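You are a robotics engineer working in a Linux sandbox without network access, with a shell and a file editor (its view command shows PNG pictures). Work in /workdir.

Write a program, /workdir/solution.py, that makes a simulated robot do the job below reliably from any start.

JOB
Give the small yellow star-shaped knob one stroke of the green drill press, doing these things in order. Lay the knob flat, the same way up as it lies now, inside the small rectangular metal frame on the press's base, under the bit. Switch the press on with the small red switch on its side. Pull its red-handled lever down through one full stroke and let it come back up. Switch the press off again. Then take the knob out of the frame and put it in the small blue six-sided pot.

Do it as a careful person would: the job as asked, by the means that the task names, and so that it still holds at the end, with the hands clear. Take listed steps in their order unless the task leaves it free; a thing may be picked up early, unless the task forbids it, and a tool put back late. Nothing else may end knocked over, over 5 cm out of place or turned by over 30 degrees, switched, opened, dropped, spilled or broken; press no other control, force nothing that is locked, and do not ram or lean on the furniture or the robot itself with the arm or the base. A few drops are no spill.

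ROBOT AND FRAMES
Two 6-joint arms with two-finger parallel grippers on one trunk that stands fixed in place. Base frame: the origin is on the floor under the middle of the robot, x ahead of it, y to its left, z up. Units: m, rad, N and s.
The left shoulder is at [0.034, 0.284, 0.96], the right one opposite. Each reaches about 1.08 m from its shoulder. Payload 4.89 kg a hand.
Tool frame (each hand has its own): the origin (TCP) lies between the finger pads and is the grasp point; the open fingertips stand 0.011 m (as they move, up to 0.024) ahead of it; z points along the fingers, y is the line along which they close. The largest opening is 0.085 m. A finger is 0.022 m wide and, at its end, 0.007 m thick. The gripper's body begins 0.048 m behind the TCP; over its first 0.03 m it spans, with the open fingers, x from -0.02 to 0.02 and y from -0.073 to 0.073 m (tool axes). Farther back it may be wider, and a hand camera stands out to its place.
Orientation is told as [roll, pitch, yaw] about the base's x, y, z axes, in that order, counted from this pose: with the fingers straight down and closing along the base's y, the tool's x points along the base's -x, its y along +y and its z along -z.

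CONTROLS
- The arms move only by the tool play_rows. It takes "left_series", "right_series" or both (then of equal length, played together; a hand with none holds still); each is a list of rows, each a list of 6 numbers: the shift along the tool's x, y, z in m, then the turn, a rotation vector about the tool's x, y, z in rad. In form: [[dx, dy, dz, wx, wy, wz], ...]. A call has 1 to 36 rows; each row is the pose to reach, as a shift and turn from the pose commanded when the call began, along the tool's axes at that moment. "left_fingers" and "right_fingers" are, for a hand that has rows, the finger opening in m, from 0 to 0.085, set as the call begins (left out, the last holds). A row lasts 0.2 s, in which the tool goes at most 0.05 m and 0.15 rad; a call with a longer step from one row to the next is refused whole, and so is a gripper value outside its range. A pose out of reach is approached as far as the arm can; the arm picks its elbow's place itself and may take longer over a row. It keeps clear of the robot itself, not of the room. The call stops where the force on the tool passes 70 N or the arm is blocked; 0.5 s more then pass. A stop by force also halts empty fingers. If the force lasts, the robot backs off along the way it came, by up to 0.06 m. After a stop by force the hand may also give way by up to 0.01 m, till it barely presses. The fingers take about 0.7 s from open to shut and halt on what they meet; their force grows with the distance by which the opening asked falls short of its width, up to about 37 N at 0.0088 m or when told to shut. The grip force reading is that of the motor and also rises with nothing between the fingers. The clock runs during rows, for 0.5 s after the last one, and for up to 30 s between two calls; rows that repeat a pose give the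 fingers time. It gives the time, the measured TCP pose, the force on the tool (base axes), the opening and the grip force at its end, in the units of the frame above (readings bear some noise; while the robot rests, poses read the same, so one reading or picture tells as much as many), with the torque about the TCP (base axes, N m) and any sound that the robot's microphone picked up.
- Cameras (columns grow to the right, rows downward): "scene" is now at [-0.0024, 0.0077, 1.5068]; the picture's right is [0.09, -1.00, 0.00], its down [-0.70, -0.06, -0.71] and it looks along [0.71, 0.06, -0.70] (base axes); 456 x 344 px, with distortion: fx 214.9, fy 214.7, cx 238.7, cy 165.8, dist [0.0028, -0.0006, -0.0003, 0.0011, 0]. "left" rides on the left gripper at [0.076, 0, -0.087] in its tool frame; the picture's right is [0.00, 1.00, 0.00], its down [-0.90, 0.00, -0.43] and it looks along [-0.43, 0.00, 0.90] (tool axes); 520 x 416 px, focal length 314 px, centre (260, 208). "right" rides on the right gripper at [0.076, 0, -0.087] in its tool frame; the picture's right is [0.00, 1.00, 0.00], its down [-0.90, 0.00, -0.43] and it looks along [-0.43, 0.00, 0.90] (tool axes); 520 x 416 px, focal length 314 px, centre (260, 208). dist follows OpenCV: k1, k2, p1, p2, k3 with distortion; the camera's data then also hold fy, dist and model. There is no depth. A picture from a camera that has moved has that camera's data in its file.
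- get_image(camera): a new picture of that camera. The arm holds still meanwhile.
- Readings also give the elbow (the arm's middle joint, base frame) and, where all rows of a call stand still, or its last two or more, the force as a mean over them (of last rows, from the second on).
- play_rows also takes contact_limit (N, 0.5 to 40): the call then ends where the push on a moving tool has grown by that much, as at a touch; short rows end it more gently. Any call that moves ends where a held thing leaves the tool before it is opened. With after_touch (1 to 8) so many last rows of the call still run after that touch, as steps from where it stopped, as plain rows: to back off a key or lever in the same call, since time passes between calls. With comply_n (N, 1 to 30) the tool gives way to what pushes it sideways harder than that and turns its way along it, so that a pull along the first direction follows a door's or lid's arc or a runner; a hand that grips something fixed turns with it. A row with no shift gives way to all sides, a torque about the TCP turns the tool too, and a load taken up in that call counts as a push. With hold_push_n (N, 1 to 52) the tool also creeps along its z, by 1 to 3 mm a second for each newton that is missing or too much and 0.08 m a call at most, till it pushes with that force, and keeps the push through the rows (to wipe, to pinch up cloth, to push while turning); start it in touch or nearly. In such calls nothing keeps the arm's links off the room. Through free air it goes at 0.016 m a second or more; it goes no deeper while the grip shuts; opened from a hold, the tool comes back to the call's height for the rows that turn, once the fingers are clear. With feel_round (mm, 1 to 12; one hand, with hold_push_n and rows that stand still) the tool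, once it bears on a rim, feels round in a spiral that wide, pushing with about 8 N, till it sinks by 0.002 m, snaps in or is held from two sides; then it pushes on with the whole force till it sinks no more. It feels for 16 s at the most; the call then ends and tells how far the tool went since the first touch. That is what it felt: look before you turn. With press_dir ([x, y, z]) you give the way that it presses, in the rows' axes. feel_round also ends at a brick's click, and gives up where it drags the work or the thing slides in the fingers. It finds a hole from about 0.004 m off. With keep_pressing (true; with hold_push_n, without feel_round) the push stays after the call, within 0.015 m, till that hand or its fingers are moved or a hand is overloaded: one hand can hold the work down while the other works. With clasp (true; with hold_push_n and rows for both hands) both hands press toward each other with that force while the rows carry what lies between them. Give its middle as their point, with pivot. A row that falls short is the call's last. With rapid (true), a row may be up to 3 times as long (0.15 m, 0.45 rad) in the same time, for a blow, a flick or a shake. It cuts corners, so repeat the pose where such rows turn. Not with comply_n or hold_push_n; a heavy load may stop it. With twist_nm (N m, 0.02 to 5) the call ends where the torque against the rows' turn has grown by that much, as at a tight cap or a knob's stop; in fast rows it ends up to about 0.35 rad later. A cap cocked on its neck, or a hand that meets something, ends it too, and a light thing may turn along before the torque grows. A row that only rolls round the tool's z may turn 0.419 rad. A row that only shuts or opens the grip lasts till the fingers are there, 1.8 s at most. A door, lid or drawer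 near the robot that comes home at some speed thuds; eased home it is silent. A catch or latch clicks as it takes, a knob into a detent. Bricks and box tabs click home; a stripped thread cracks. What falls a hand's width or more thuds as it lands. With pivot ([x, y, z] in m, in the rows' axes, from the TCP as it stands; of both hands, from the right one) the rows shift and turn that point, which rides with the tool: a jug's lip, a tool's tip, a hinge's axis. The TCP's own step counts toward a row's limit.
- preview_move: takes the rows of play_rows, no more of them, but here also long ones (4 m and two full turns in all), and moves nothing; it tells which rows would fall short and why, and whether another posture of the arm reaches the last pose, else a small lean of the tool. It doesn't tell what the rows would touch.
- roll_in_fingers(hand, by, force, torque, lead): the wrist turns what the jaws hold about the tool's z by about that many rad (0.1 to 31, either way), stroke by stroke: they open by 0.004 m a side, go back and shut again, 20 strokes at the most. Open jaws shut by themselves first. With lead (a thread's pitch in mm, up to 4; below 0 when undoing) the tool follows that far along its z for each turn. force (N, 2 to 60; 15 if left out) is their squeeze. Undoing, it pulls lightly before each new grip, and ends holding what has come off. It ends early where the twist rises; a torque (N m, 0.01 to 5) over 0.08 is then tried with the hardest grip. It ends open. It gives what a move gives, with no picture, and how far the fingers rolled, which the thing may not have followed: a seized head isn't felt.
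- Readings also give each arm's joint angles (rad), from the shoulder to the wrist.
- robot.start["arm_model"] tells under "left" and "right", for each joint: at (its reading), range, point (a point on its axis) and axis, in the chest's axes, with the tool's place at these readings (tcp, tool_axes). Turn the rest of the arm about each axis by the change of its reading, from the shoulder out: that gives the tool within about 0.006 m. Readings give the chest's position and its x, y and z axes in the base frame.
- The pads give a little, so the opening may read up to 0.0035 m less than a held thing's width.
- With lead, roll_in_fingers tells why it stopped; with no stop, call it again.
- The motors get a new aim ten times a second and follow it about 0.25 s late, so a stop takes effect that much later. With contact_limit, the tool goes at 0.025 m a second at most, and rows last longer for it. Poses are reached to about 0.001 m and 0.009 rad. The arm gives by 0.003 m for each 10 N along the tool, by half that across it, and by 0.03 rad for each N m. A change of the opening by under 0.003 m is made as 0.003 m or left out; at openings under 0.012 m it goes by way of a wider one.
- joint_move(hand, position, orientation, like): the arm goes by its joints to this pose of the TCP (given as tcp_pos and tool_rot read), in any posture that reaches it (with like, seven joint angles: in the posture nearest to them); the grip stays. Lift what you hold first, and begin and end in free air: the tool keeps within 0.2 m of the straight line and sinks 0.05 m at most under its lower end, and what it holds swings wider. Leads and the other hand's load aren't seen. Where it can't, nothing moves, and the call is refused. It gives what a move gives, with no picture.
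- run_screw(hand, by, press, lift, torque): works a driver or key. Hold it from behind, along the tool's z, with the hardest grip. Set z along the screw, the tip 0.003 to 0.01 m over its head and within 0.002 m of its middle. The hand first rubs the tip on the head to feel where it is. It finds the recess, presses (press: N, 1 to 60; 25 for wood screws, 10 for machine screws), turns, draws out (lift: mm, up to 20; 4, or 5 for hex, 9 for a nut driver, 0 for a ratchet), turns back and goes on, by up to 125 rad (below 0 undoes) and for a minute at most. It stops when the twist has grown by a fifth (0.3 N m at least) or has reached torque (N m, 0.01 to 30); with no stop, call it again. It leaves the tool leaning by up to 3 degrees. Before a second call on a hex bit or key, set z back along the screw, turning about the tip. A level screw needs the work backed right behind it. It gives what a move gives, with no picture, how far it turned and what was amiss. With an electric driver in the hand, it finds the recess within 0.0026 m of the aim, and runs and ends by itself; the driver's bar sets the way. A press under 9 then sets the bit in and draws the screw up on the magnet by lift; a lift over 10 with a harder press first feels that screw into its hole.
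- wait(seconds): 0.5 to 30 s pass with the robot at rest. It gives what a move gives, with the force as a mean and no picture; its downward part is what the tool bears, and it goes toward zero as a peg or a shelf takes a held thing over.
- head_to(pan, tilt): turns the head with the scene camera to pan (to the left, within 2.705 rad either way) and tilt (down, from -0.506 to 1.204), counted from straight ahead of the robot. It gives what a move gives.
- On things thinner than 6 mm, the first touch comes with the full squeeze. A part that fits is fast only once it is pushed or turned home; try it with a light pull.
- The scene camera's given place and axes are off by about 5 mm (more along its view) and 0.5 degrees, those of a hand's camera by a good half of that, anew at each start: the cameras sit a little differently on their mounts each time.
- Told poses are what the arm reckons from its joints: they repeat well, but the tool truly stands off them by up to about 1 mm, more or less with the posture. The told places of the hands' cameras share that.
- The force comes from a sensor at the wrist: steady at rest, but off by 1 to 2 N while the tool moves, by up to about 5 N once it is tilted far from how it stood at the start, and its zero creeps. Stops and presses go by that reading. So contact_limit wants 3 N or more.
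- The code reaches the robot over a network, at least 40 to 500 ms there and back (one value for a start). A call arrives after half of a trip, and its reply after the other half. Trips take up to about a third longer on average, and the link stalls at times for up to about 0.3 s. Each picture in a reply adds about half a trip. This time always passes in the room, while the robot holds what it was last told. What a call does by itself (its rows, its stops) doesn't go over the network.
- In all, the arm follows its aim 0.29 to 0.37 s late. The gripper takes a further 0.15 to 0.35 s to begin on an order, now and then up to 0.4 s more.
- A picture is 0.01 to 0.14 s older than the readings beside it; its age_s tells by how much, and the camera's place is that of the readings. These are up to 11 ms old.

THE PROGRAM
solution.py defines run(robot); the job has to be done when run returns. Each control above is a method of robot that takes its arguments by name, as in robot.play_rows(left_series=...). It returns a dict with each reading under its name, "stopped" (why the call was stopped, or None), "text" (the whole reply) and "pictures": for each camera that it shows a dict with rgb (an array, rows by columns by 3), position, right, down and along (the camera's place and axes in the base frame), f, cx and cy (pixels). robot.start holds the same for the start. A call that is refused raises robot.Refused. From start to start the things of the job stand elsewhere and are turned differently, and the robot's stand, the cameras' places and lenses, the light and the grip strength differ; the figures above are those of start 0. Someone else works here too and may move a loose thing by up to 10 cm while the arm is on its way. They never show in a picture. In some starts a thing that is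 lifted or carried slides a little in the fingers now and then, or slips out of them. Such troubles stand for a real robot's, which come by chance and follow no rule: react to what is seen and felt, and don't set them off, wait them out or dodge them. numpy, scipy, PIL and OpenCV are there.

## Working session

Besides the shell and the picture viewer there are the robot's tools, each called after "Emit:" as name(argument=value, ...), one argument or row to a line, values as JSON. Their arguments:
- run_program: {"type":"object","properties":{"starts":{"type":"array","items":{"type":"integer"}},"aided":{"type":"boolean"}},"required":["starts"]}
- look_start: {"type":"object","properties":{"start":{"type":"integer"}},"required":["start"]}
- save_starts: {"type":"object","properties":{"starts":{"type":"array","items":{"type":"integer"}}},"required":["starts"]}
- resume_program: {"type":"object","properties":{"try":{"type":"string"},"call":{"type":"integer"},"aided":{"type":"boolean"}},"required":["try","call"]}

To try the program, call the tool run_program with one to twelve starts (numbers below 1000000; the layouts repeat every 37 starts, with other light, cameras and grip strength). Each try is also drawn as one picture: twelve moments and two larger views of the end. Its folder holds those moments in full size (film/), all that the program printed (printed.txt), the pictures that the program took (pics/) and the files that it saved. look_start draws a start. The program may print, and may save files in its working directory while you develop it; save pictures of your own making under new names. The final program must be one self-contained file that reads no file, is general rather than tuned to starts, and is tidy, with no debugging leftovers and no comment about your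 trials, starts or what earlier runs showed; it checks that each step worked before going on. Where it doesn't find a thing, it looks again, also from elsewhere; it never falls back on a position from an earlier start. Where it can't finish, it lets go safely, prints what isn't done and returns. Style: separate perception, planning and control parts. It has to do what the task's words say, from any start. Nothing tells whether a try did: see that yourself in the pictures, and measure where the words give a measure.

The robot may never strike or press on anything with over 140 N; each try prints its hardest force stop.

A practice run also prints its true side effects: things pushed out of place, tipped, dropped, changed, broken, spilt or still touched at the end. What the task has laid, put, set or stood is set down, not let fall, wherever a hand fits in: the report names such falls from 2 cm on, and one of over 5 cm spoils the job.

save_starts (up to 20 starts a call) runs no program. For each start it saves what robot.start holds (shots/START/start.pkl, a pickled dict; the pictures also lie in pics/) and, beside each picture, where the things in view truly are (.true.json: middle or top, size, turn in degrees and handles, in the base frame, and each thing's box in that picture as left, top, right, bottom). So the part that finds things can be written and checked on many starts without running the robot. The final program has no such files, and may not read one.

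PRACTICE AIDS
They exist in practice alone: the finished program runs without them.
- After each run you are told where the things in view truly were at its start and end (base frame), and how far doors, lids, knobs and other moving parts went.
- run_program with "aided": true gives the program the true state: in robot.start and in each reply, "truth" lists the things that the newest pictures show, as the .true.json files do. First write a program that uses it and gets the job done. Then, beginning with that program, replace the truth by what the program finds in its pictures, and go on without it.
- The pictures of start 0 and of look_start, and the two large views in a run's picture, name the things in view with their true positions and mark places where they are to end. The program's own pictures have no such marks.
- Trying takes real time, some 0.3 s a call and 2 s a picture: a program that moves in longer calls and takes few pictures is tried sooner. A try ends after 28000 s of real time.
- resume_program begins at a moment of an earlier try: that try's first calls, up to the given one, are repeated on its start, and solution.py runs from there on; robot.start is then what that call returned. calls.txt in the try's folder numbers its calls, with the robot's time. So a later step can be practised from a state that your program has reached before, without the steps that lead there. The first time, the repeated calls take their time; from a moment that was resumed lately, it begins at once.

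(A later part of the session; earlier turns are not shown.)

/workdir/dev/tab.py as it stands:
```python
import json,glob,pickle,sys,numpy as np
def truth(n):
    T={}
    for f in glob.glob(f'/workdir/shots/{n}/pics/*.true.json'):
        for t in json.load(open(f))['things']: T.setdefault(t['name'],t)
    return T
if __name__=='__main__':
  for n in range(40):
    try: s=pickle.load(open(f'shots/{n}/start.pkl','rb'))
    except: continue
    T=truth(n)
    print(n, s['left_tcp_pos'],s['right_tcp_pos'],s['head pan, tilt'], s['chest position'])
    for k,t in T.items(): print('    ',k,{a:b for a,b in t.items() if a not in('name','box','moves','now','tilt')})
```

```bash
cd /workdir; cat > dev/tab2.py <<'E'
from tab import *
import math
import matplotlib
E
cat > dev/tab2.py <<'E'
from tab import *
names=set()
for n in range(40):
    s=pickle.load(open(f'/workdir/shots/{n}/start.pkl','rb'))
    T=truth(n); names|=set(T)
    j=T['drill press jig']; a=np.radians(j['yaw']+90); R=np.array([[np.cos(a),-np.sin(a)],[np.sin(a),np.cos(a)]])
    o=np.array(j['top'][:2])
    f=lambda k: (np.round(R.T@(np.array(T[k]['centre'][:2])-o),3) if k in T else None)
    print(n,j['top'],j['yaw'],j['size'],'knob',f('printed star knob'),T['printed star knob']['size'],T['printed star knob']['centre'][2],'pot',f('printed plant pot'), 'lev',f('drill press lever'),'sw',f('drill press power switch'))
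print(names)
E
cd dev; python3 tab2.py
python3 - <<'E'
import pickle,numpy as np,cv2
for k,rng in enumerate([range(0,12),range(12,24),range(24,36)]):
    ims=[pickle.load(open(f'/workdir/shots/{n}/start.pkl','rb'))['pictures']['scene']['rgb'].copy() for n in rng]
    for n,i in zip(rng,ims): cv2.putText(i,str(n),(5,20),0,0.7,(255,255,0),2)
    m=np.vstack([np.hstack(ims[i:i+4]) for i in (0,4,8)])
    cv2.imwrite(f'/workdir/dev/m{k}.png',m[...,::-1])
E
```

```text
0 [0.612, 0.074, 0.76] -45.0 [0.042, 0.062] knob [ 0.006 -0.192] [0.04, 0.038, 0.024] 0.752 pot [0.121 0.166] lev [-0.009 -0.049] sw [0.081 0.039]
1 [0.685, -0.08, 0.76] -90.0 [0.042, 0.062] knob [ 0.05  -0.138] [0.04, 0.038, 0.024] 0.752 pot [-0.079  0.11 ] lev [-0.009 -0.049] sw None
2 [0.612, 0.074, 0.76] -45.0 [0.042, 0.062] knob [-0.013 -0.177] [0.04, 0.038, 0.024] 0.752 pot [0.054 0.178] lev [-0.009 -0.049] sw [0.081 0.039]
3 [0.682, 0.074, 0.76] -45.0 [0.042, 0.062] knob [-0.044 -0.109] [0.04, 0.038, 0.024] 0.752 pot [-0.124  0.087] lev [-0.008 -0.049] sw [0.082 0.038]
4 [0.485, -0.08, 0.76] -90.0 [0.042, 0.062] knob [ 0.132 -0.178] [0.04, 0.038, 0.024] 0.752 pot [0.09  0.113] lev [-0.009 -0.049] sw [0.082 0.039]
5 [0.612, 0.003, 0.76] -45.0 [0.042, 0.062] knob [ 0.098 -0.207] [0.04, 0.038, 0.024] 0.752 pot [-0.064  0.173] lev [-0.008 -0.048] sw [0.082 0.04 ]
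6 [0.718, 0.039, 0.76] -45.0 [0.042, 0.062] knob [-0.149 -0.281] [0.04, 0.038, 0.024] 0.752 pot [-0.124 -0.032] lev [-0.009 -0.049] sw [0.081 0.039]
7 [0.647, 0.109, 0.76] -45.0 [0.042, 0.062] knob [-0.124 -0.166] [0.04, 0.038, 0.024] 0.752 pot [0.115 0.179] lev [-0.008 -0.048] sw [0.083 0.039]
8 [0.535, -0.03, 0.76] -90.0 [0.042, 0.062] knob [ 0.055 -0.148] [0.04, 0.038, 0.024] 0.752 pot [-0.106  0.015] lev [-0.009 -0.049] sw [0.082 0.039]
9 [0.682, 0.074, 0.76] -45.0 [0.042, 0.062] knob [-0.1    0.037] [0.04, 0.038, 0.024] 0.752 pot [-0.129  0.189] lev [-0.008 -0.049] sw [0.082 0.038]
10 [0.718, 0.039, 0.76] -45.0 [0.042, 0.062] knob [-0.139 -0.182] [0.04, 0.038, 0.024] 0.752 pot [-0.115  0.069] lev [-0.009 -0.049] sw [0.081 0.039]
11 [0.824, -0.067, 0.76] -45.0 [0.042, 0.062] knob [-0.124 -0.015] [0.04, 0.038, 0.024] 0.752 pot [0.153 0.187] lev [-0.009 -0.049] sw [0.081 0.039]
12 [0.753, 0.074, 0.76] -45.0 [0.042, 0.062] knob [-0.11  -0.157] [0.04, 0.038, 0.024] 0.752 pot [0.066 0.111] lev [-0.009 -0.049] sw [0.082 0.038]
13 [0.612, 0.074, 0.76] -45.0 [0.042, 0.062] knob [ 0.029 -0.216] [0.04, 0.038, 0.024] 0.752 pot [0.09  0.104] lev [-0.008 -0.048] sw [0.082 0.04 ]
14 [0.682, 0.074, 0.76] -45.0 [0.042, 0.062] knob [-0.096 -0.246] [0.04, 0.038, 0.024] 0.752 pot [-0.122 -0.015] lev [-0.008 -0.049] sw [0.082 0.038]
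15 [0.682, 0.003, 0.76] -45.0 [0.042, 0.062] knob [-0.084 -0.108] [0.04, 0.038, 0.024] 0.752 pot [-0.13   0.134] lev [-0.008 -0.049] sw [0.083 0.039]
16 [0.385, 0.02, 0.76] -90.0 [0.042, 0.062] knob [ 0.142 -0.161] [0.04, 0.038, 0.024] 0.752 pot [-0.047  0.104] lev [-0.009 -0.049] sw [0.082 0.039]
17 [0.685, -0.08, 0.76] -90.0 [0.042, 0.062] knob [ 0.137 -0.114] [0.04, 0.038, 0.024] 0.752 pot [-0.056  0.176] lev [-0.009 -0.049] sw None
18 [0.785, 0.02, 0.76] -90.0 [0.042, 0.062] knob [ 0.109 -0.107] [0.04, 0.038, 0.024] 0.752 pot [0.071 0.116] lev [-0.009 -0.049] sw [0.082 0.039]
19 [0.718, 0.109, 0.76] -45.0 [0.042, 0.062] knob [ 0.023 -0.278] [0.04, 0.038, 0.024] 0.752 pot [-0.12  -0.008] lev [-0.008 -0.048] sw [0.082 0.04 ]
20 [0.541, 0.074, 0.76] -45.0 [0.042, 0.062] knob [ 0.12  -0.148] [0.04, 0.038, 0.024] 0.752 pot [-0.112  0.156] lev [-0.009 -0.049] sw [0.082 0.038]
21 [0.785, 0.02, 0.76] -90.0 [0.042, 0.062] knob [ 0.136 -0.218] [0.04, 0.038, 0.024] 0.752 pot [-0.02   0.188] lev [-0.009 -0.049] sw [0.082 0.039]
22 [0.612, 0.074, 0.76] -45.0 [0.042, 0.062] knob [ 0.016 -0.124] [0.04, 0.038, 0.024] 0.752 pot [-0.033  0.168] lev [-0.008 -0.048] sw [0.082 0.04 ]
23 [0.682, 0.074, 0.76] -45.0 [0.042, 0.062] knob [-0.153 -0.211] [0.04, 0.038, 0.024] 0.752 pot [-0.008  0.204] lev [-0.008 -0.049] sw [0.082 0.038]
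24 [0.612, 0.003, 0.76] -45.0 [0.042, 0.062] knob [ 0.096 -0.239] [0.04, 0.038, 0.024] 0.752 pot [0.134 0.168] lev [-0.008 -0.048] sw [0.082 0.04 ]
25 [0.647, 0.109, 0.76] -45.0 [0.042, 0.062] knob [ 0.083 -0.243] [0.04, 0.038, 0.024] 0.752 pot [-0.12  0.03] lev [-0.008 -0.048] sw [0.083 0.039]
26 [0.682, 0.074, 0.76] -45.0 [0.042, 0.062] knob [-0.095 -0.025] [0.04, 0.038, 0.024] 0.752 pot [-0.127  0.093] lev [-0.008 -0.049] sw [0.082 0.038]
27 [0.535, -0.43, 0.76] -90.0 [0.042, 0.062] knob [ 0.127 -0.218] [0.04, 0.038, 0.024] 0.752 pot [-0.136 -0.05 ] lev [-0.009 -0.049] sw [0.082 0.039]
28 [0.835, -0.13, 0.76] -90.0 [0.042, 0.062] knob [-0.094  0.092] [0.04, 0.038, 0.024] 0.752 pot [-0.069  0.199] lev [-0.009 -0.049] sw [0.082 0.039]
29 [0.541, 0.074, 0.76] -45.0 [0.042, 0.062] knob [ 0.127 -0.26 ] [0.04, 0.038, 0.024] 0.752 pot [0.017 0.13 ] lev [-0.009 -0.049] sw [0.082 0.038]
30 [0.682, 0.074, 0.76] -45.0 [0.042, 0.062] knob [-0.005 -0.131] [0.04, 0.038, 0.024] 0.752 pot [-0.011  0.191] lev [-0.008 -0.049] sw [0.082 0.038]
31 [0.753, 0.074, 0.76] -45.0 [0.042, 0.062] knob [ 0.038 -0.273] [0.04, 0.038, 0.024] 0.752 pot [0.069 0.188] lev [-0.008 -0.048] sw [0.083 0.039]
32 [0.682, 0.074, 0.76] -45.0 [0.042, 0.062] knob [-0.156 -0.293] [0.04, 0.038, 0.024] 0.752 pot [-0.013  0.111] lev [-0.008 -0.049] sw [0.082 0.038]
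33 [0.682, 0.074, 0.76] -45.0 [0.042, 0.062] knob [-0.013 -0.209] [0.04, 0.038, 0.024] 0.752 pot [0.071 0.186] lev [-0.008 -0.049] sw [0.082 0.038]
34 [0.535, -0.43, 0.76] -90.0 [0.042, 0.062] knob [ 0.117 -0.245] [0.04, 0.038, 0.024] 0.752 pot [-0.011  0.156] lev [-0.009 -0.049] sw [0.082 0.039]
35 [0.635, -0.03, 0.76] -90.0 [0.042, 0.062] knob [ 0.07  -0.133] [0.04, 0.038, 0.024] 0.752 pot [-0.017  0.135] lev [-0.009 -0.049] sw [0.082 0.039]
36 [0.682, 0.074, 0.76] -45.0 [0.042, 0.062] knob [ 0.006 -0.209] [0.04, 0.038, 0.024] 0.752 pot [-0.13   0.174] lev [-0.008 -0.049] sw [0.082 0.038]
37 [0.612, 0.074, 0.76] -45.0 [0.042, 0.062] knob [ 0.006 -0.192] [0.04, 0.038, 0.024] 0.752 pot [0.121 0.166] lev [-0.008 -0.048] sw [0.082 0.04 ]
38 [0.685, -0.08, 0.76] -90.0 [0.042, 0.062] knob [ 0.05  -0.138] [0.04, 0.038, 0.024] 0.752 pot [-0.079  0.11 ] lev [-0.009 -0.049] sw [0.082 0.039]
39 [0.612, 0.074, 0.76] -45.0 [0.042, 0.062] knob [-0.013 -0.177] [0.04, 0.038, 0.024] 0.752 pot [0.054 0.178] lev [-0.009 -0.049] sw [0.081 0.039]
{'printed star knob', 'disc sander disc', 'drill press jig', 'drill press ram', 'drill press power switch', 'drill press lever', 'drill press chuck', 'printed plant pot'}
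```

View /workdir/dev/m0.png

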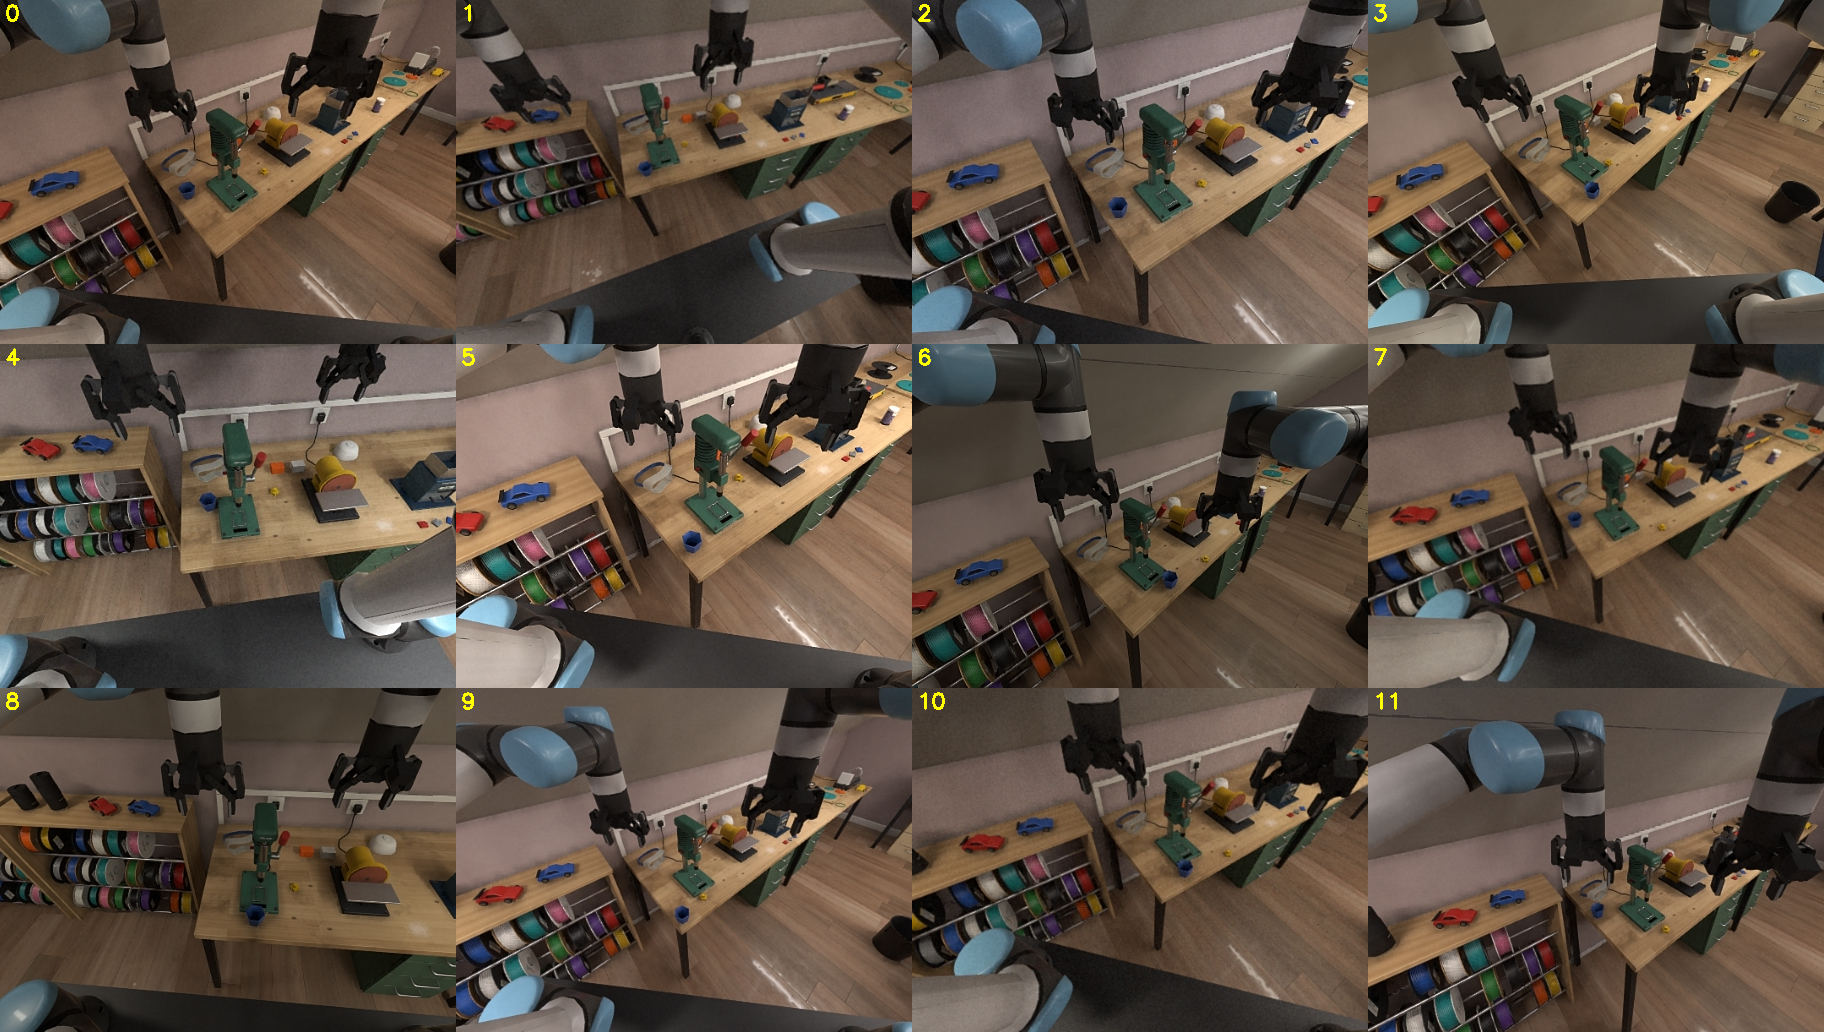

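View /workdir/dev/m1.png

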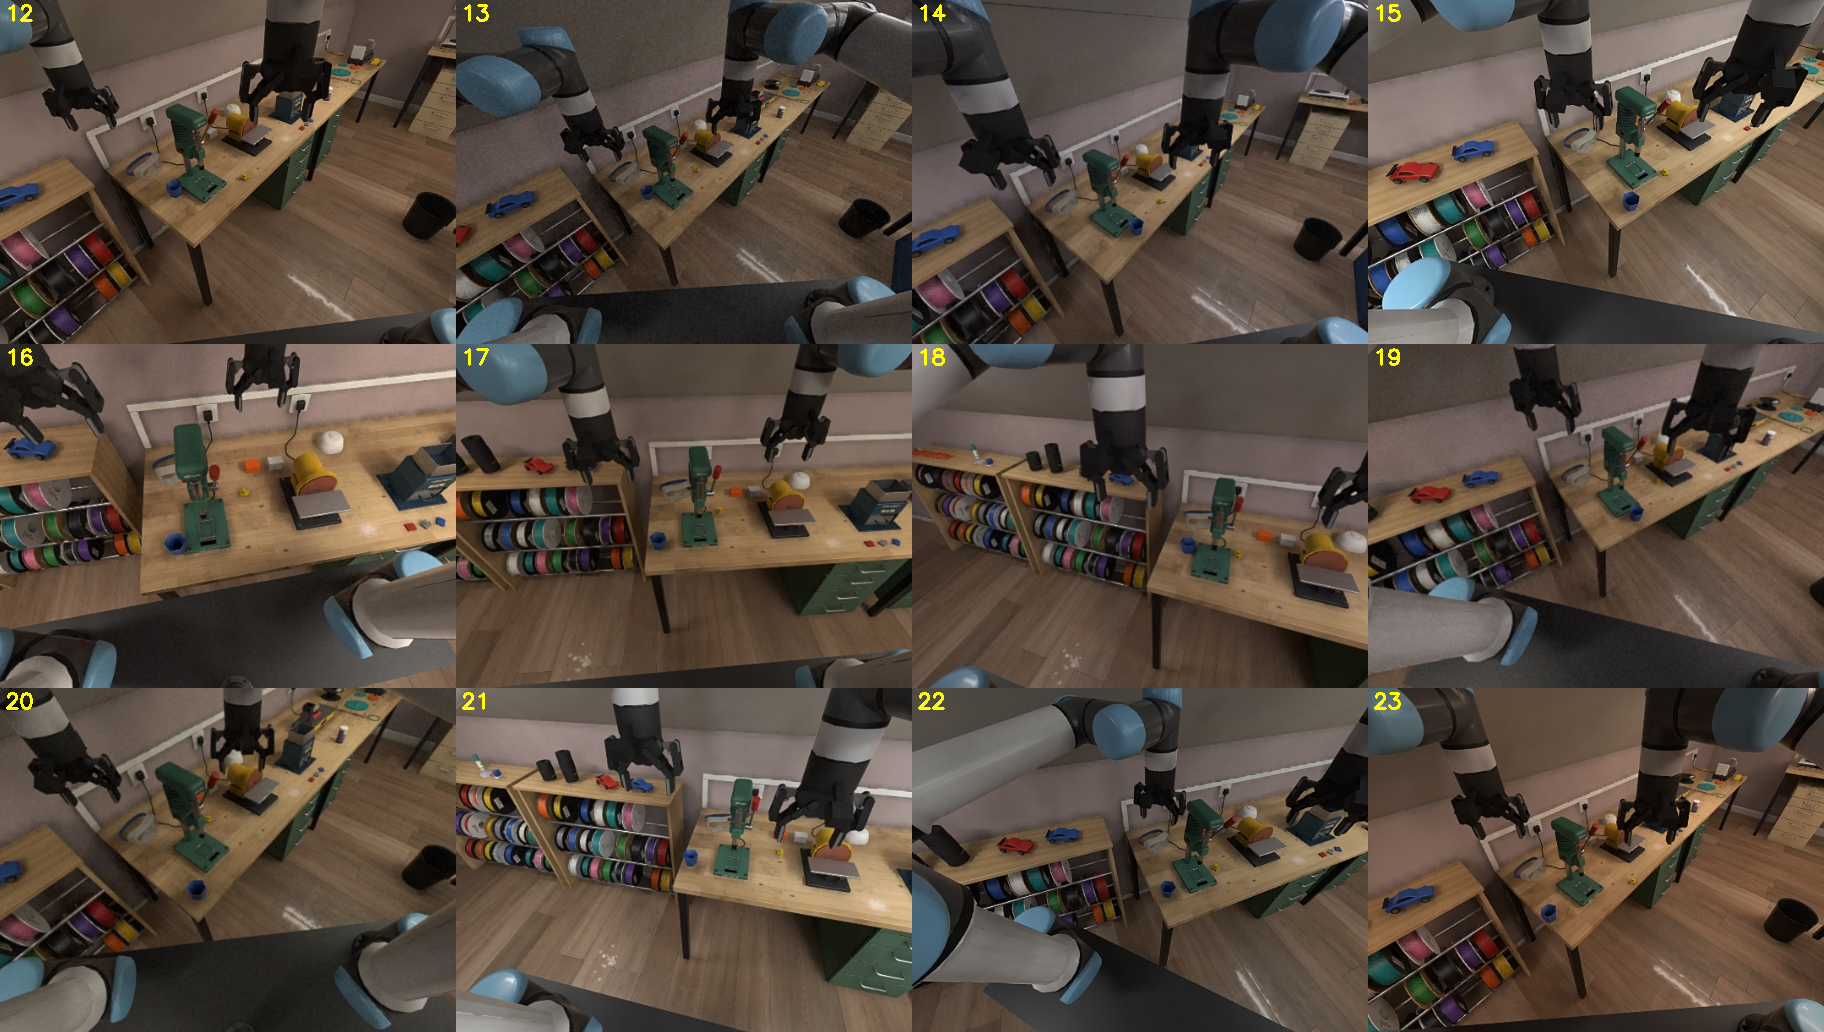

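View /workdir/dev/m2.png

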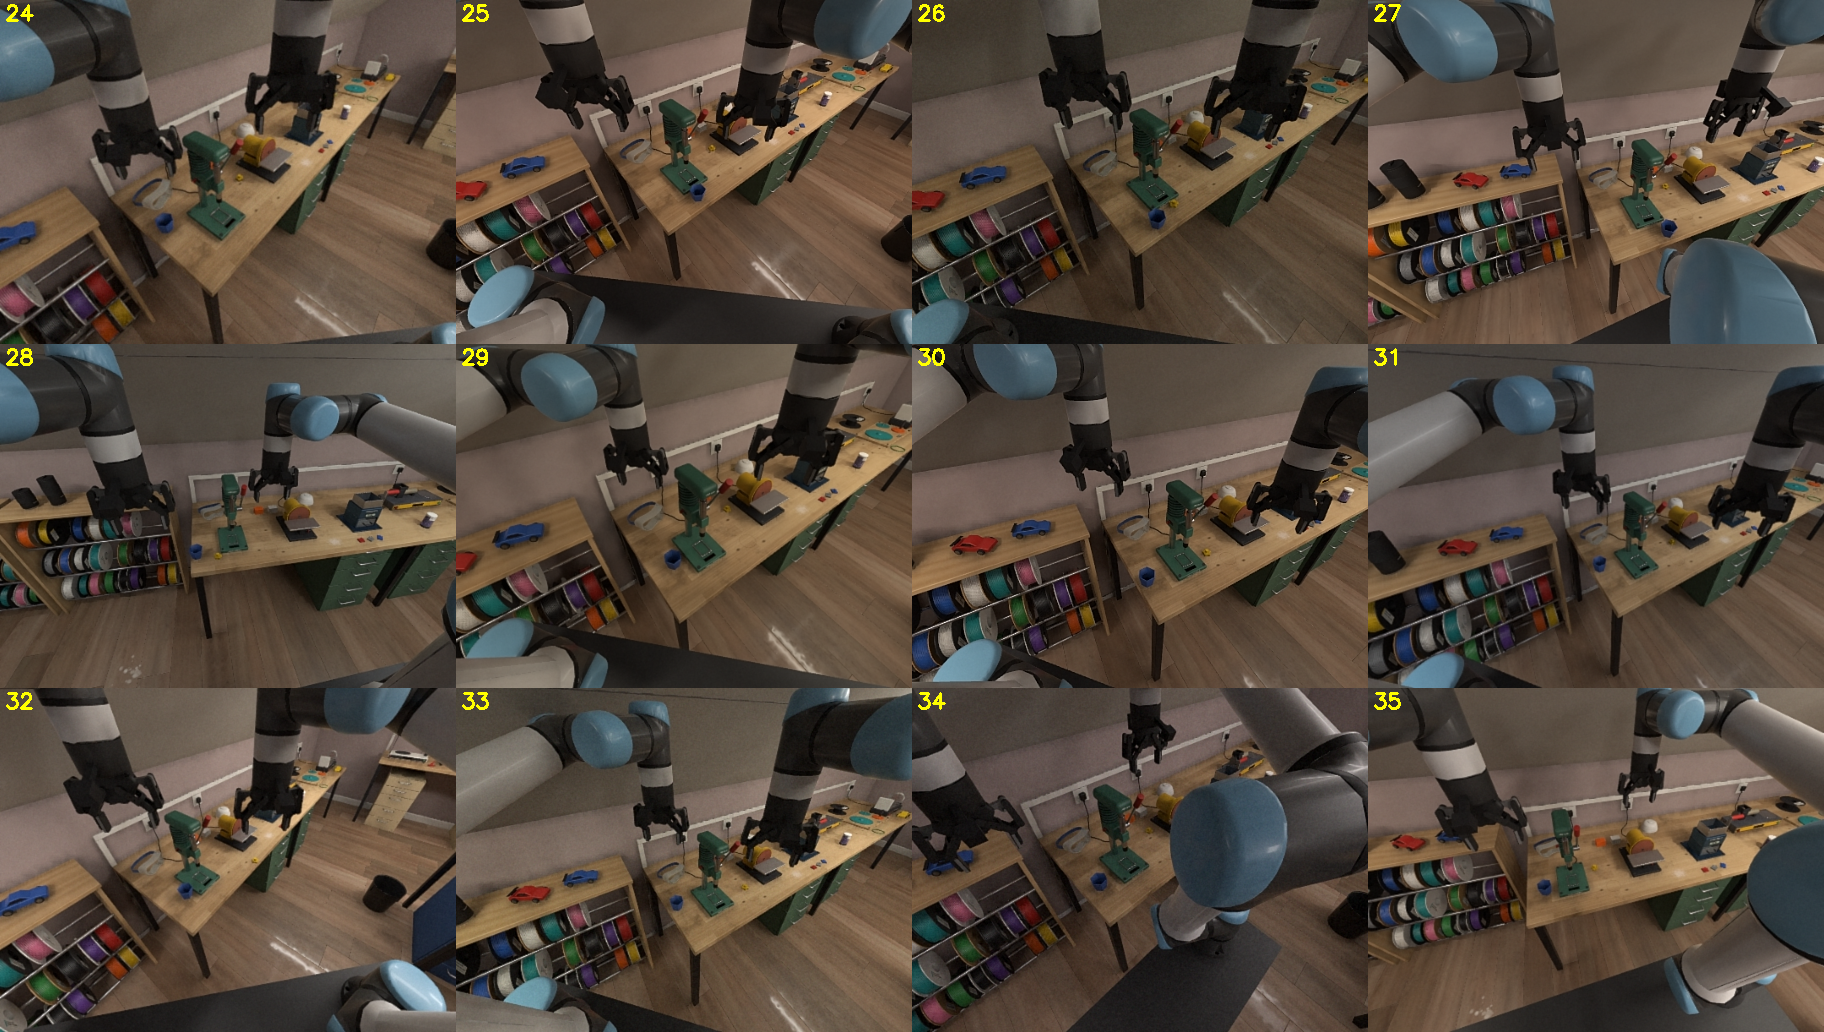

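```bash
cd /workdir; cat > dev/lib0.py <<'E'
import numpy as np, pickle
from scipy.spatial.transform import Rotation as Rot
DOWN=np.diag([-1.,1.,-1.])
def rpy2R(rpy): return Rot.from_euler('xyz',rpy).as_matrix()@DOWN
def R2rpy(R): return Rot.from_matrix(R@DOWN).as_euler('xyz')
def rz(a): return Rot.from_rotvec([0,0,a]).as_matrix()
def unit(v): v=np.asarray(v,float); return v/np.linalg.norm(v)
class Hand:
    def __init__(s,robot,name):
        s.r=robot;s.n=name;s.upd(robot.start); s.cp=s.p.copy(); s.cR=s.R.copy()
    def upd(s,o):
        s.o=o;s.p=np.array(o[s.n+'_tcp_pos']);s.R=rpy2R(o[s.n+'_tool_rot']);s.q=np.array(o[s.n+'_joint angles']); s.f=np.array(o[s.n+'_contact_force']); s.gap=o[s.n+'_finger_gap']
    def rows(s,poses,step=0.045,ang=0.14):
        out=[];p0,R0=s.cp,s.cR
        for p,R in poses:
            w=Rot.from_matrix(R0.T@R).as_rotvec()
            n=max(1,int(np.ceil(max(np.linalg.norm(p-p0)/step,np.linalg.norm(w)/ang))))
            for i in range(1,n+1): out.append((p0+(p-p0)*i/n,R0@Rot.from_rotvec(w*i/n).as_matrix()))
            p0,R0=p,R
        return out
    def go(s,poses,fingers=None,step=0.045,ang=0.14,**kw):
        pts=s.rows([(np.array(p,float),R) for p,R in poses],step,ang)
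        while pts:
            ch,pts=pts[:36],pts[36:]
            rows=[list(s.cR.T@(p-s.cp))+list(Rot.from_matrix(s.cR.T@R).as_rotvec()) for p,R in ch]
            a={s.n+'_series':[[float(x) for x in r] for r in rows]}
            if fingers is not None: a[s.n+'_fingers']=fingers
            o=s.r.play_rows(**a,**kw); s.upd(o)
            if o['stopped']:
                print('STOP',o['stopped']); s.cp,s.cR=s.p.copy(),s.R.copy(); return o
            s.cp,s.cR=ch[-1]
        return o
    def jm(s,p,R,like=None):
        kw={} if like is None else {'like':list(map(float,like))}
        o=s.r.joint_move(hand=s.n,position=list(map(float,p)),orientation=list(map(float,R2rpy(R))),**kw); s.upd(o); s.cp,s.cR=np.array(p,float),R
        return o
CAM_P=np.array([0.076,0,-0.087]); 
CAM_R=np.array([[0,1,0],[-0.9033,0,-0.429],[-0.429,0,0.9033]]).T
def look_pose(eye,target,up):
    z=unit(np.array(target)-np.array(eye)); x=unit(np.cross(z,up)); y=np.cross(z,x)
    R=np.array([x,y,z]).T@CAM_R.T
    return np.array(eye)-R@CAM_P,R
E
cat > dev/explore1.py <<'E'
def run(robot):
    T={t['name']:t for t in robot.start['truth']}
    j=T['drill press jig']; A=rz(np.radians(j['yaw']+90)); o=np.array(j['top'])
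    P=lambda *v:o+A@np.array(v,float)
    H=Hand(robot,'right'); L=Hand(robot,'left')
    def shot(H,eye,tgt,up=(0,0,1)):
        p,R=look_pose(P(*eye),P(*tgt),A@np.array(up,float))
        r=H.go([(p,R)]); 
        print(eye,tgt,np.round(H.p-p,4),H.q, r['stopped'], list(r.keys()) if 0 else '', list(r.get('pictures',{})))
        im=robot.get_image(camera=H.n)
        return im
    r=L.go([(L.p+np.array([0,0.2,0]),L.R)]); print(r['text'])
    im=shot(H,(-0.30,-0.1,0.45),(0,0,0.1),(0,1,0)); print(im['text']); print(im.keys())
    shot(H,(-0.30,-0.1,0.40),(0,0,0.1))
    shot(H,(-0.30,0,0.30),(0,0,0.15))
    shot(H,(-0.20,0,0.22),(0,0,0.0))
    shot(H,(-0.13,0,0.16),(0,0,0.0))
    shot(H,(-0.2,0,0.16),(0,0,0.08))
    shot(H,(-0.2,-0.15,0.2),(0,0,0.08))
    shot(H,(-0.08,-0.25,0.25),(0.03,0,0.13))
    shot(H,(-0.12,-0.25,0.38),(0.03,0,0.22))
    k=A.T@(np.array(T['printed star knob']['centre'])-o)
    shot(H,k+[-0.1,-0.03,0.25],k,(1,0,0))
    shot(H,k+[-0.1,-0.03,0.14],k,(1,0,0))
    H.go([(H.p+[0,0,0.15],H.R)])
    H.go([(H.p+[-0.1,-0.2,0.15],H.R)])
    shot(L,(-0.25,0.25,0.45),(0,0,0.1),(0,-1,0))
    shot(L,(-0.2,0.25,0.4),(0.05,0,0.15))
    shot(L,(-0.12,0.2,0.28),(0.08,0.03,0.17))
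    shot(L,(-0.08,0.12,0.22),(0.08,0.04,0.17))
    shot(L,(-0.02,0.2,0.26),(0.08,0.04,0.17))
    k=A.T@(np.array(T['printed plant pot']['centre'])-o)
    shot(L,k+[-0.1,0.03,0.25],k,(1,0,0))
E
cat dev/lib0.py dev/explore1.py > solution.py
```

```text
(no output)
```

Emit:
run_program(
  starts=[35],
  aided=true,
)

```text
start 35: the program ran to its end; ended at 51 s after 37 calls; force stops 0; side effects: none; picture: runs/003_start35/film.png
truly, at the start (base frame, m): printed star knob middle [0.705, -0.163, 0.752], turned 1.0 degrees; drill press jig top [0.635, -0.03, 0.76], turned -90.0 degrees; drill press power switch middle [0.717, 0.009, 0.935], slid to 0.0 (shut 0.0, open 0.014); drill press lever middle [0.626, -0.079, 1.029], turned to -0.0 degrees (shut 0.0, open 78.0); printed plant pot middle [0.618, 0.105, 0.768], turned -22.0 degrees; drill press ram middle [0.637, -0.03, 0.943], slid to -0.0 (shut 0.0, open 0.055); disc sander disc middle [0.684, -0.43, 0.84], turned to 0.0 degrees (shut 0.0, open 360.0)
truly, at the end (base frame, m): printed star knob middle [0.705, -0.163, 0.752], turned 1.0 degrees; drill press jig top [0.635, -0.03, 0.76], turned -90.0 degrees; drill press power switch middle [0.717, 0.009, 0.935], slid to 0.0 (shut 0.0, open 0.014); drill press lever middle [0.626, -0.079, 1.029], turned to -0.0 degrees (shut 0.0, open 78.0); printed plant pot middle [0.618, 0.105, 0.768], turned -22.0 degrees; drill press ram middle [0.637, -0.03, 0.943], slid to -0.0 (shut 0.0, open 0.055); drill press chuck middle [0.635, -0.03, 0.861], turned to 0.0 degrees (shut 0.0, open 360.0); safety goggles middle [0.95, 0.07, 0.777], turned -70.0 degrees
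truly, parts that move: drill press power switch slides from 0 (shut) to 14 (open) mm: 0 at the start, 0 to 0 on the way, 0 at the end; drill press lever turns from 0 (shut) to 78 (open) degrees: -0 at the start, -0 to -0 on the way, -0 at the end; drill press ram slides from 0 (shut) to 55 (open) mm: -0 at the start, -0 to -0 on the way, -0 at the end; disc sander disc turns from 0 (shut) to 360 (open) degrees: 0 at the start, 0 to 0 on the way, 0 at the end; drill press chuck turns from 0 (shut) to 360 (open) degrees: 0 at the start, 0 to 0 on the way, 0 at the end
les: [-0.009, -0.059, 0.0, 1.419, 1.361, 1.571, -0.009]
right_elbow: [0.0349, -0.4131, 1.3839]
left joints allow a turn about the tool's z of: [2.967, -3.142]
chest position: [0.0001, -0.0001, 0.96]
chest axes: [[1.0, 0.0001, 0.0], [-0.0001, 1.0, 0.0], [0.0, 0.0, 1.0]]
head pan, tilt: [-0.284, 0.749]
(-0.3, -0.1, 0.45) (0, 0, 0.1) [-0.0004 -0.0001  0.0005] [ 0.005 -0.555  0.     2.431  2.588  0.918  1.576] None  []
taken
dict_keys(['stopped', 'text', 'taken', 'truth', 'pictures'])
(-0.3, -0.1, 0.4) (0, 0, 0.1) [ 0.0028 -0.0045  0.0065] [ 0.49  -0.061  0.     2.656  3.843  1.665  3.06 ] None  []
(-0.3, 0, 0.3) (0, 0, 0.15) [-0.021  -0.0754  0.0699] [0.565 0.12  0.    2.632 4.051 1.78  3.06 ] None  []
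(-0.2, 0, 0.22) (0, 0, 0.0) [-0.0687 -0.0776  0.1272] [0.522 0.176 0.    2.618 3.944 1.744 3.06 ] None  []
(-0.13, 0, 0.16) (0, 0, 0.0) [-0.0722 -0.062   0.1261] [0.471 0.442 0.    2.491 4.026 1.703 3.046] None  []
(-0.2, 0, 0.16) (0, 0, 0.08) [-0.0684 -0.0647  0.123 ] [0.449 0.745 0.    2.482 4.761 1.628 2.995] None  []
(-0.2, -0.15, 0.2) (0, 0, 0.08) [-0.0274 -0.0581  0.1391] [-0.372  0.236  0.     2.665  3.681  0.236  2.309] None  []
(-0.08, -0.25, 0.25) (0.03, 0, 0.13) [-0.0054 -0.011   0.1399] [-0.316  0.246  0.     1.778  0.929  0.321  0.487] None  []
(-0.12, -0.25, 0.38) (0.03, 0, 0.22) [ 0.0061 -0.0013  0.1424] [-0.339 -0.037  0.     1.775  1.075  0.302  0.899] None  []
[-0.03  -0.163  0.242] [ 0.07  -0.133 -0.008] [-0.0165 -0.0113  0.1346] [0.098 0.056 0.    2.192 2.957 1.4   2.909] None  []
[-0.03  -0.163  0.132] [ 0.07  -0.133 -0.008] [-0.0254 -0.0202  0.1334] [0.038 0.44  0.    2.334 3.693 1.26  2.991] None  []
STOP stopped in row 8 (right hand): the arm was blocked (hand on something outside); the commanded pose is now the measured one
(-0.25, 0.25, 0.45) (0, 0, 0.1) [ 0.0005 -0.0001 -0.0007] [-0.347 -0.469  0.     2.337  1.927  0.483  0.923] None  []
(-0.2, 0.25, 0.4) (0.05, 0, 0.15) [ 0.0006 -0.0001 -0.0004] [-0.208  0.141  0.     2.62   4.018  0.599  2.878] None  []
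(-0.12, 0.2, 0.28) (0.08, 0.03, 0.17) [-0.0296  0.0187  0.0317] [-0.019  0.635  0.     2.372  4.503  0.82   3.056] None  []
(-0.08, 0.12, 0.22) (0.08, 0.04, 0.17) [-0.0348  0.0212  0.0222] [0.286 0.935 0.    2.065 4.65  1.363 3.061] None  []
(-0.02, 0.2, 0.26) (0.08, 0.04, 0.17) [-0.0321  0.0193  0.0256] [-0.084  0.757  0.     2.066  4.161  0.454  2.929] None  []
[-0.117  0.165  0.258] [-0.017  0.135  0.008] [0.0249 0.0129 0.0484] [0.136 0.389 0.    2.44  3.871 1.225 3.06 ] None  []
```

```bash
cd /workdir; ls runs/003_start35 runs/003_start35/pics | head -80; cut -c1-250 runs/003_start35/calls.txt | head -50; head -30 runs/003_start35/printed.txt
cat > dev/mont.py <<'E'
import sys,cv2,numpy as np,os
def mont(files,out,cols=3,scale=1.0):
    ims=[]
    for f in files:
        i=cv2.imread(f) if isinstance(f,str) else f
        i=cv2.resize(i,(int(520*scale),int(416*scale)),interpolation=cv2.INTER_CUBIC if scale>1 else cv2.INTER_AREA)
        if isinstance(f,str): cv2.putText(i,os.path.basename(f),(3,14),0,0.45,(0,255,255),1)
        ims.append(i)
    while len(ims)%cols: ims.append(ims[0]*0)
    cv2.imwrite(out,np.vstack([np.hstack(ims[i:i+cols]) for i in range(0,len(ims),cols)]))
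if __name__=='__main__':
    mont(sys.argv[4:],sys.argv[1],int(sys.argv[2]),float(sys.argv[3]))
E
python3 dev/mont.py dev/m.png 4 0.9 $(ls runs/003_start35/pics/*.png | tail -16)
```

```text
runs/003_start35:
calls.txt
film
film.png
pics
printed.txt
solution.py

runs/003_start35/pics:
000_left.json
000_left.png
000_right.json
000_right.png
000_scene.json
000_scene.png
004_right.json
004_right.png
006_right.json
006_right.png
009_right.json
009_right.png
011_right.json
011_right.png
013_right.json
013_right.png
016_right.json
016_right.png
018_right.json
018_right.png
021_right.json
021_right.png
023_right.json
023_right.png
026_right.json
026_right.png
028_right.json
028_right.png
033_left.json
033_left.png
036_left.json
036_left.png
038_left.json
038_left.png
040_left.json
040_left.png
043_left.json
043_left.png
045_left.json
045_left.png
1 1.9 s play_rows
2 5.3 s play_rows
3 5.6 s get_image
4 8.7 s play_rows
5 9.0 s get_image
6 10.4 s play_rows
7 10.7 s get_image
8 12.2 s play_rows
9 12.4 s get_image
10 13.9 s play_rows
11 14.3 s get_image
12 16.2 s play_rows
13 16.6 s get_image
14 18.8 s play_rows
15 19.1 s get_image
16 21.5 s play_rows
17 21.9 s get_image
18 23.7 s play_rows
19 23.9 s get_image
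20 26.9 s play_rows
21 27.2 s get_image
22 28.9 s play_rows
23 29.2 s get_image
24 31.7 s play_rows
25 34.7 s play_rows
26 38.1 s play_rows
27 38.4 s get_image
28 40.9 s play_rows
29 41.2 s get_image
30 42.9 s play_rows
31 43.2 s get_image
32 45.0 s play_rows
33 45.4 s get_image
34 47.5 s play_rows
35 47.9 s get_image
36 50.2 s play_rows
37 50.5 s get_image
time: 1.9
left_tcp_pos: [0.3693, 0.317, 1.2557]
left_tool_rot: [-0.004, -0.002, 0.0]
left_contact_force: [-0.7, 0.3, 0.5]
left_moment: [-0.03, -0.11, 0.0]
left_finger_gap: 0.0851
left_grip_force: 0.0
left_joint angles: [-0.105, -0.403, 0.0, 1.59, 1.187, 1.567, -0.105]
left_elbow: [-0.1051, 0.3962, 1.3511]
right_tcp_pos: [0.5194, -0.29, 1.224]
right_tool_rot: [0.0, 0.0, 0.0]
right_contact_force: [0.2, -0.2, -0.2]
right_moment: [0.03, 0.03, 0.01]
right_finger_gap: 0.0851
right_grip_force: 0.0
right_joint angles: [-0.009, -0.059, 0.0, 1.419, 1.361, 1.571, -0.009]
right_elbow: [0.0349, -0.4131, 1.3839]
left joints allow a turn about the tool's z of: [2.967, -3.142]
chest position: [0.0001, -0.0001, 0.96]
chest axes: [[1.0, 0.0001, 0.0], [-0.0001, 1.0, 0.0], [0.0, 0.0, 1.0]]
head pan, tilt: [-0.284, 0.749]
(-0.3, -0.1, 0.45) (0, 0, 0.1) [-0.0004 -0.0001  0.0005] [ 0.005 -0.555  0.     2.431  2.588  0.918  1.576] None  []
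taken
dict_keys(['stopped', 'text', 'taken', 'truth', 'pictures'])
(-0.3, -0.1, 0.4) (0, 0, 0.1) [ 0.0028 -0.0045  0.0065] [ 0.49  -0.061  0.     2.656  3.843  1.665  3.06 ] None  []
(-0.3, 0, 0.3) (0, 0, 0.15) [-0.021  -0.0754  0.0699] [0.565 0.12  0.    2.632 4.051 1.78  3.06 ] None  []
(-0.2, 0, 0.22) (0, 0, 0.0) [-0.0687 -0.0776  0.1272] [0.522 0.176 0.    2.618 3.944 1.744 3.06 ] None  []
(-0.13, 0, 0.16) (0, 0, 0.0) [-0.0722 -0.062   0.1261] [0.471 0.442 0.    2.491 4.026 1.703 3.046] None  []
(-0.2, 0, 0.16) (0, 0, 0.08) [-0.0684 -0.0647  0.123 ] [0.449 0.745 0.    2.482 4.761 1.628 2.995] None  []
(-0.2, -0.15, 0.2) (0, 0, 0.08) [-0.0274 -0.0581  0.1391] [-0.372  0.236  0.     2.665  3.681  0.236  2.309] None  []
```

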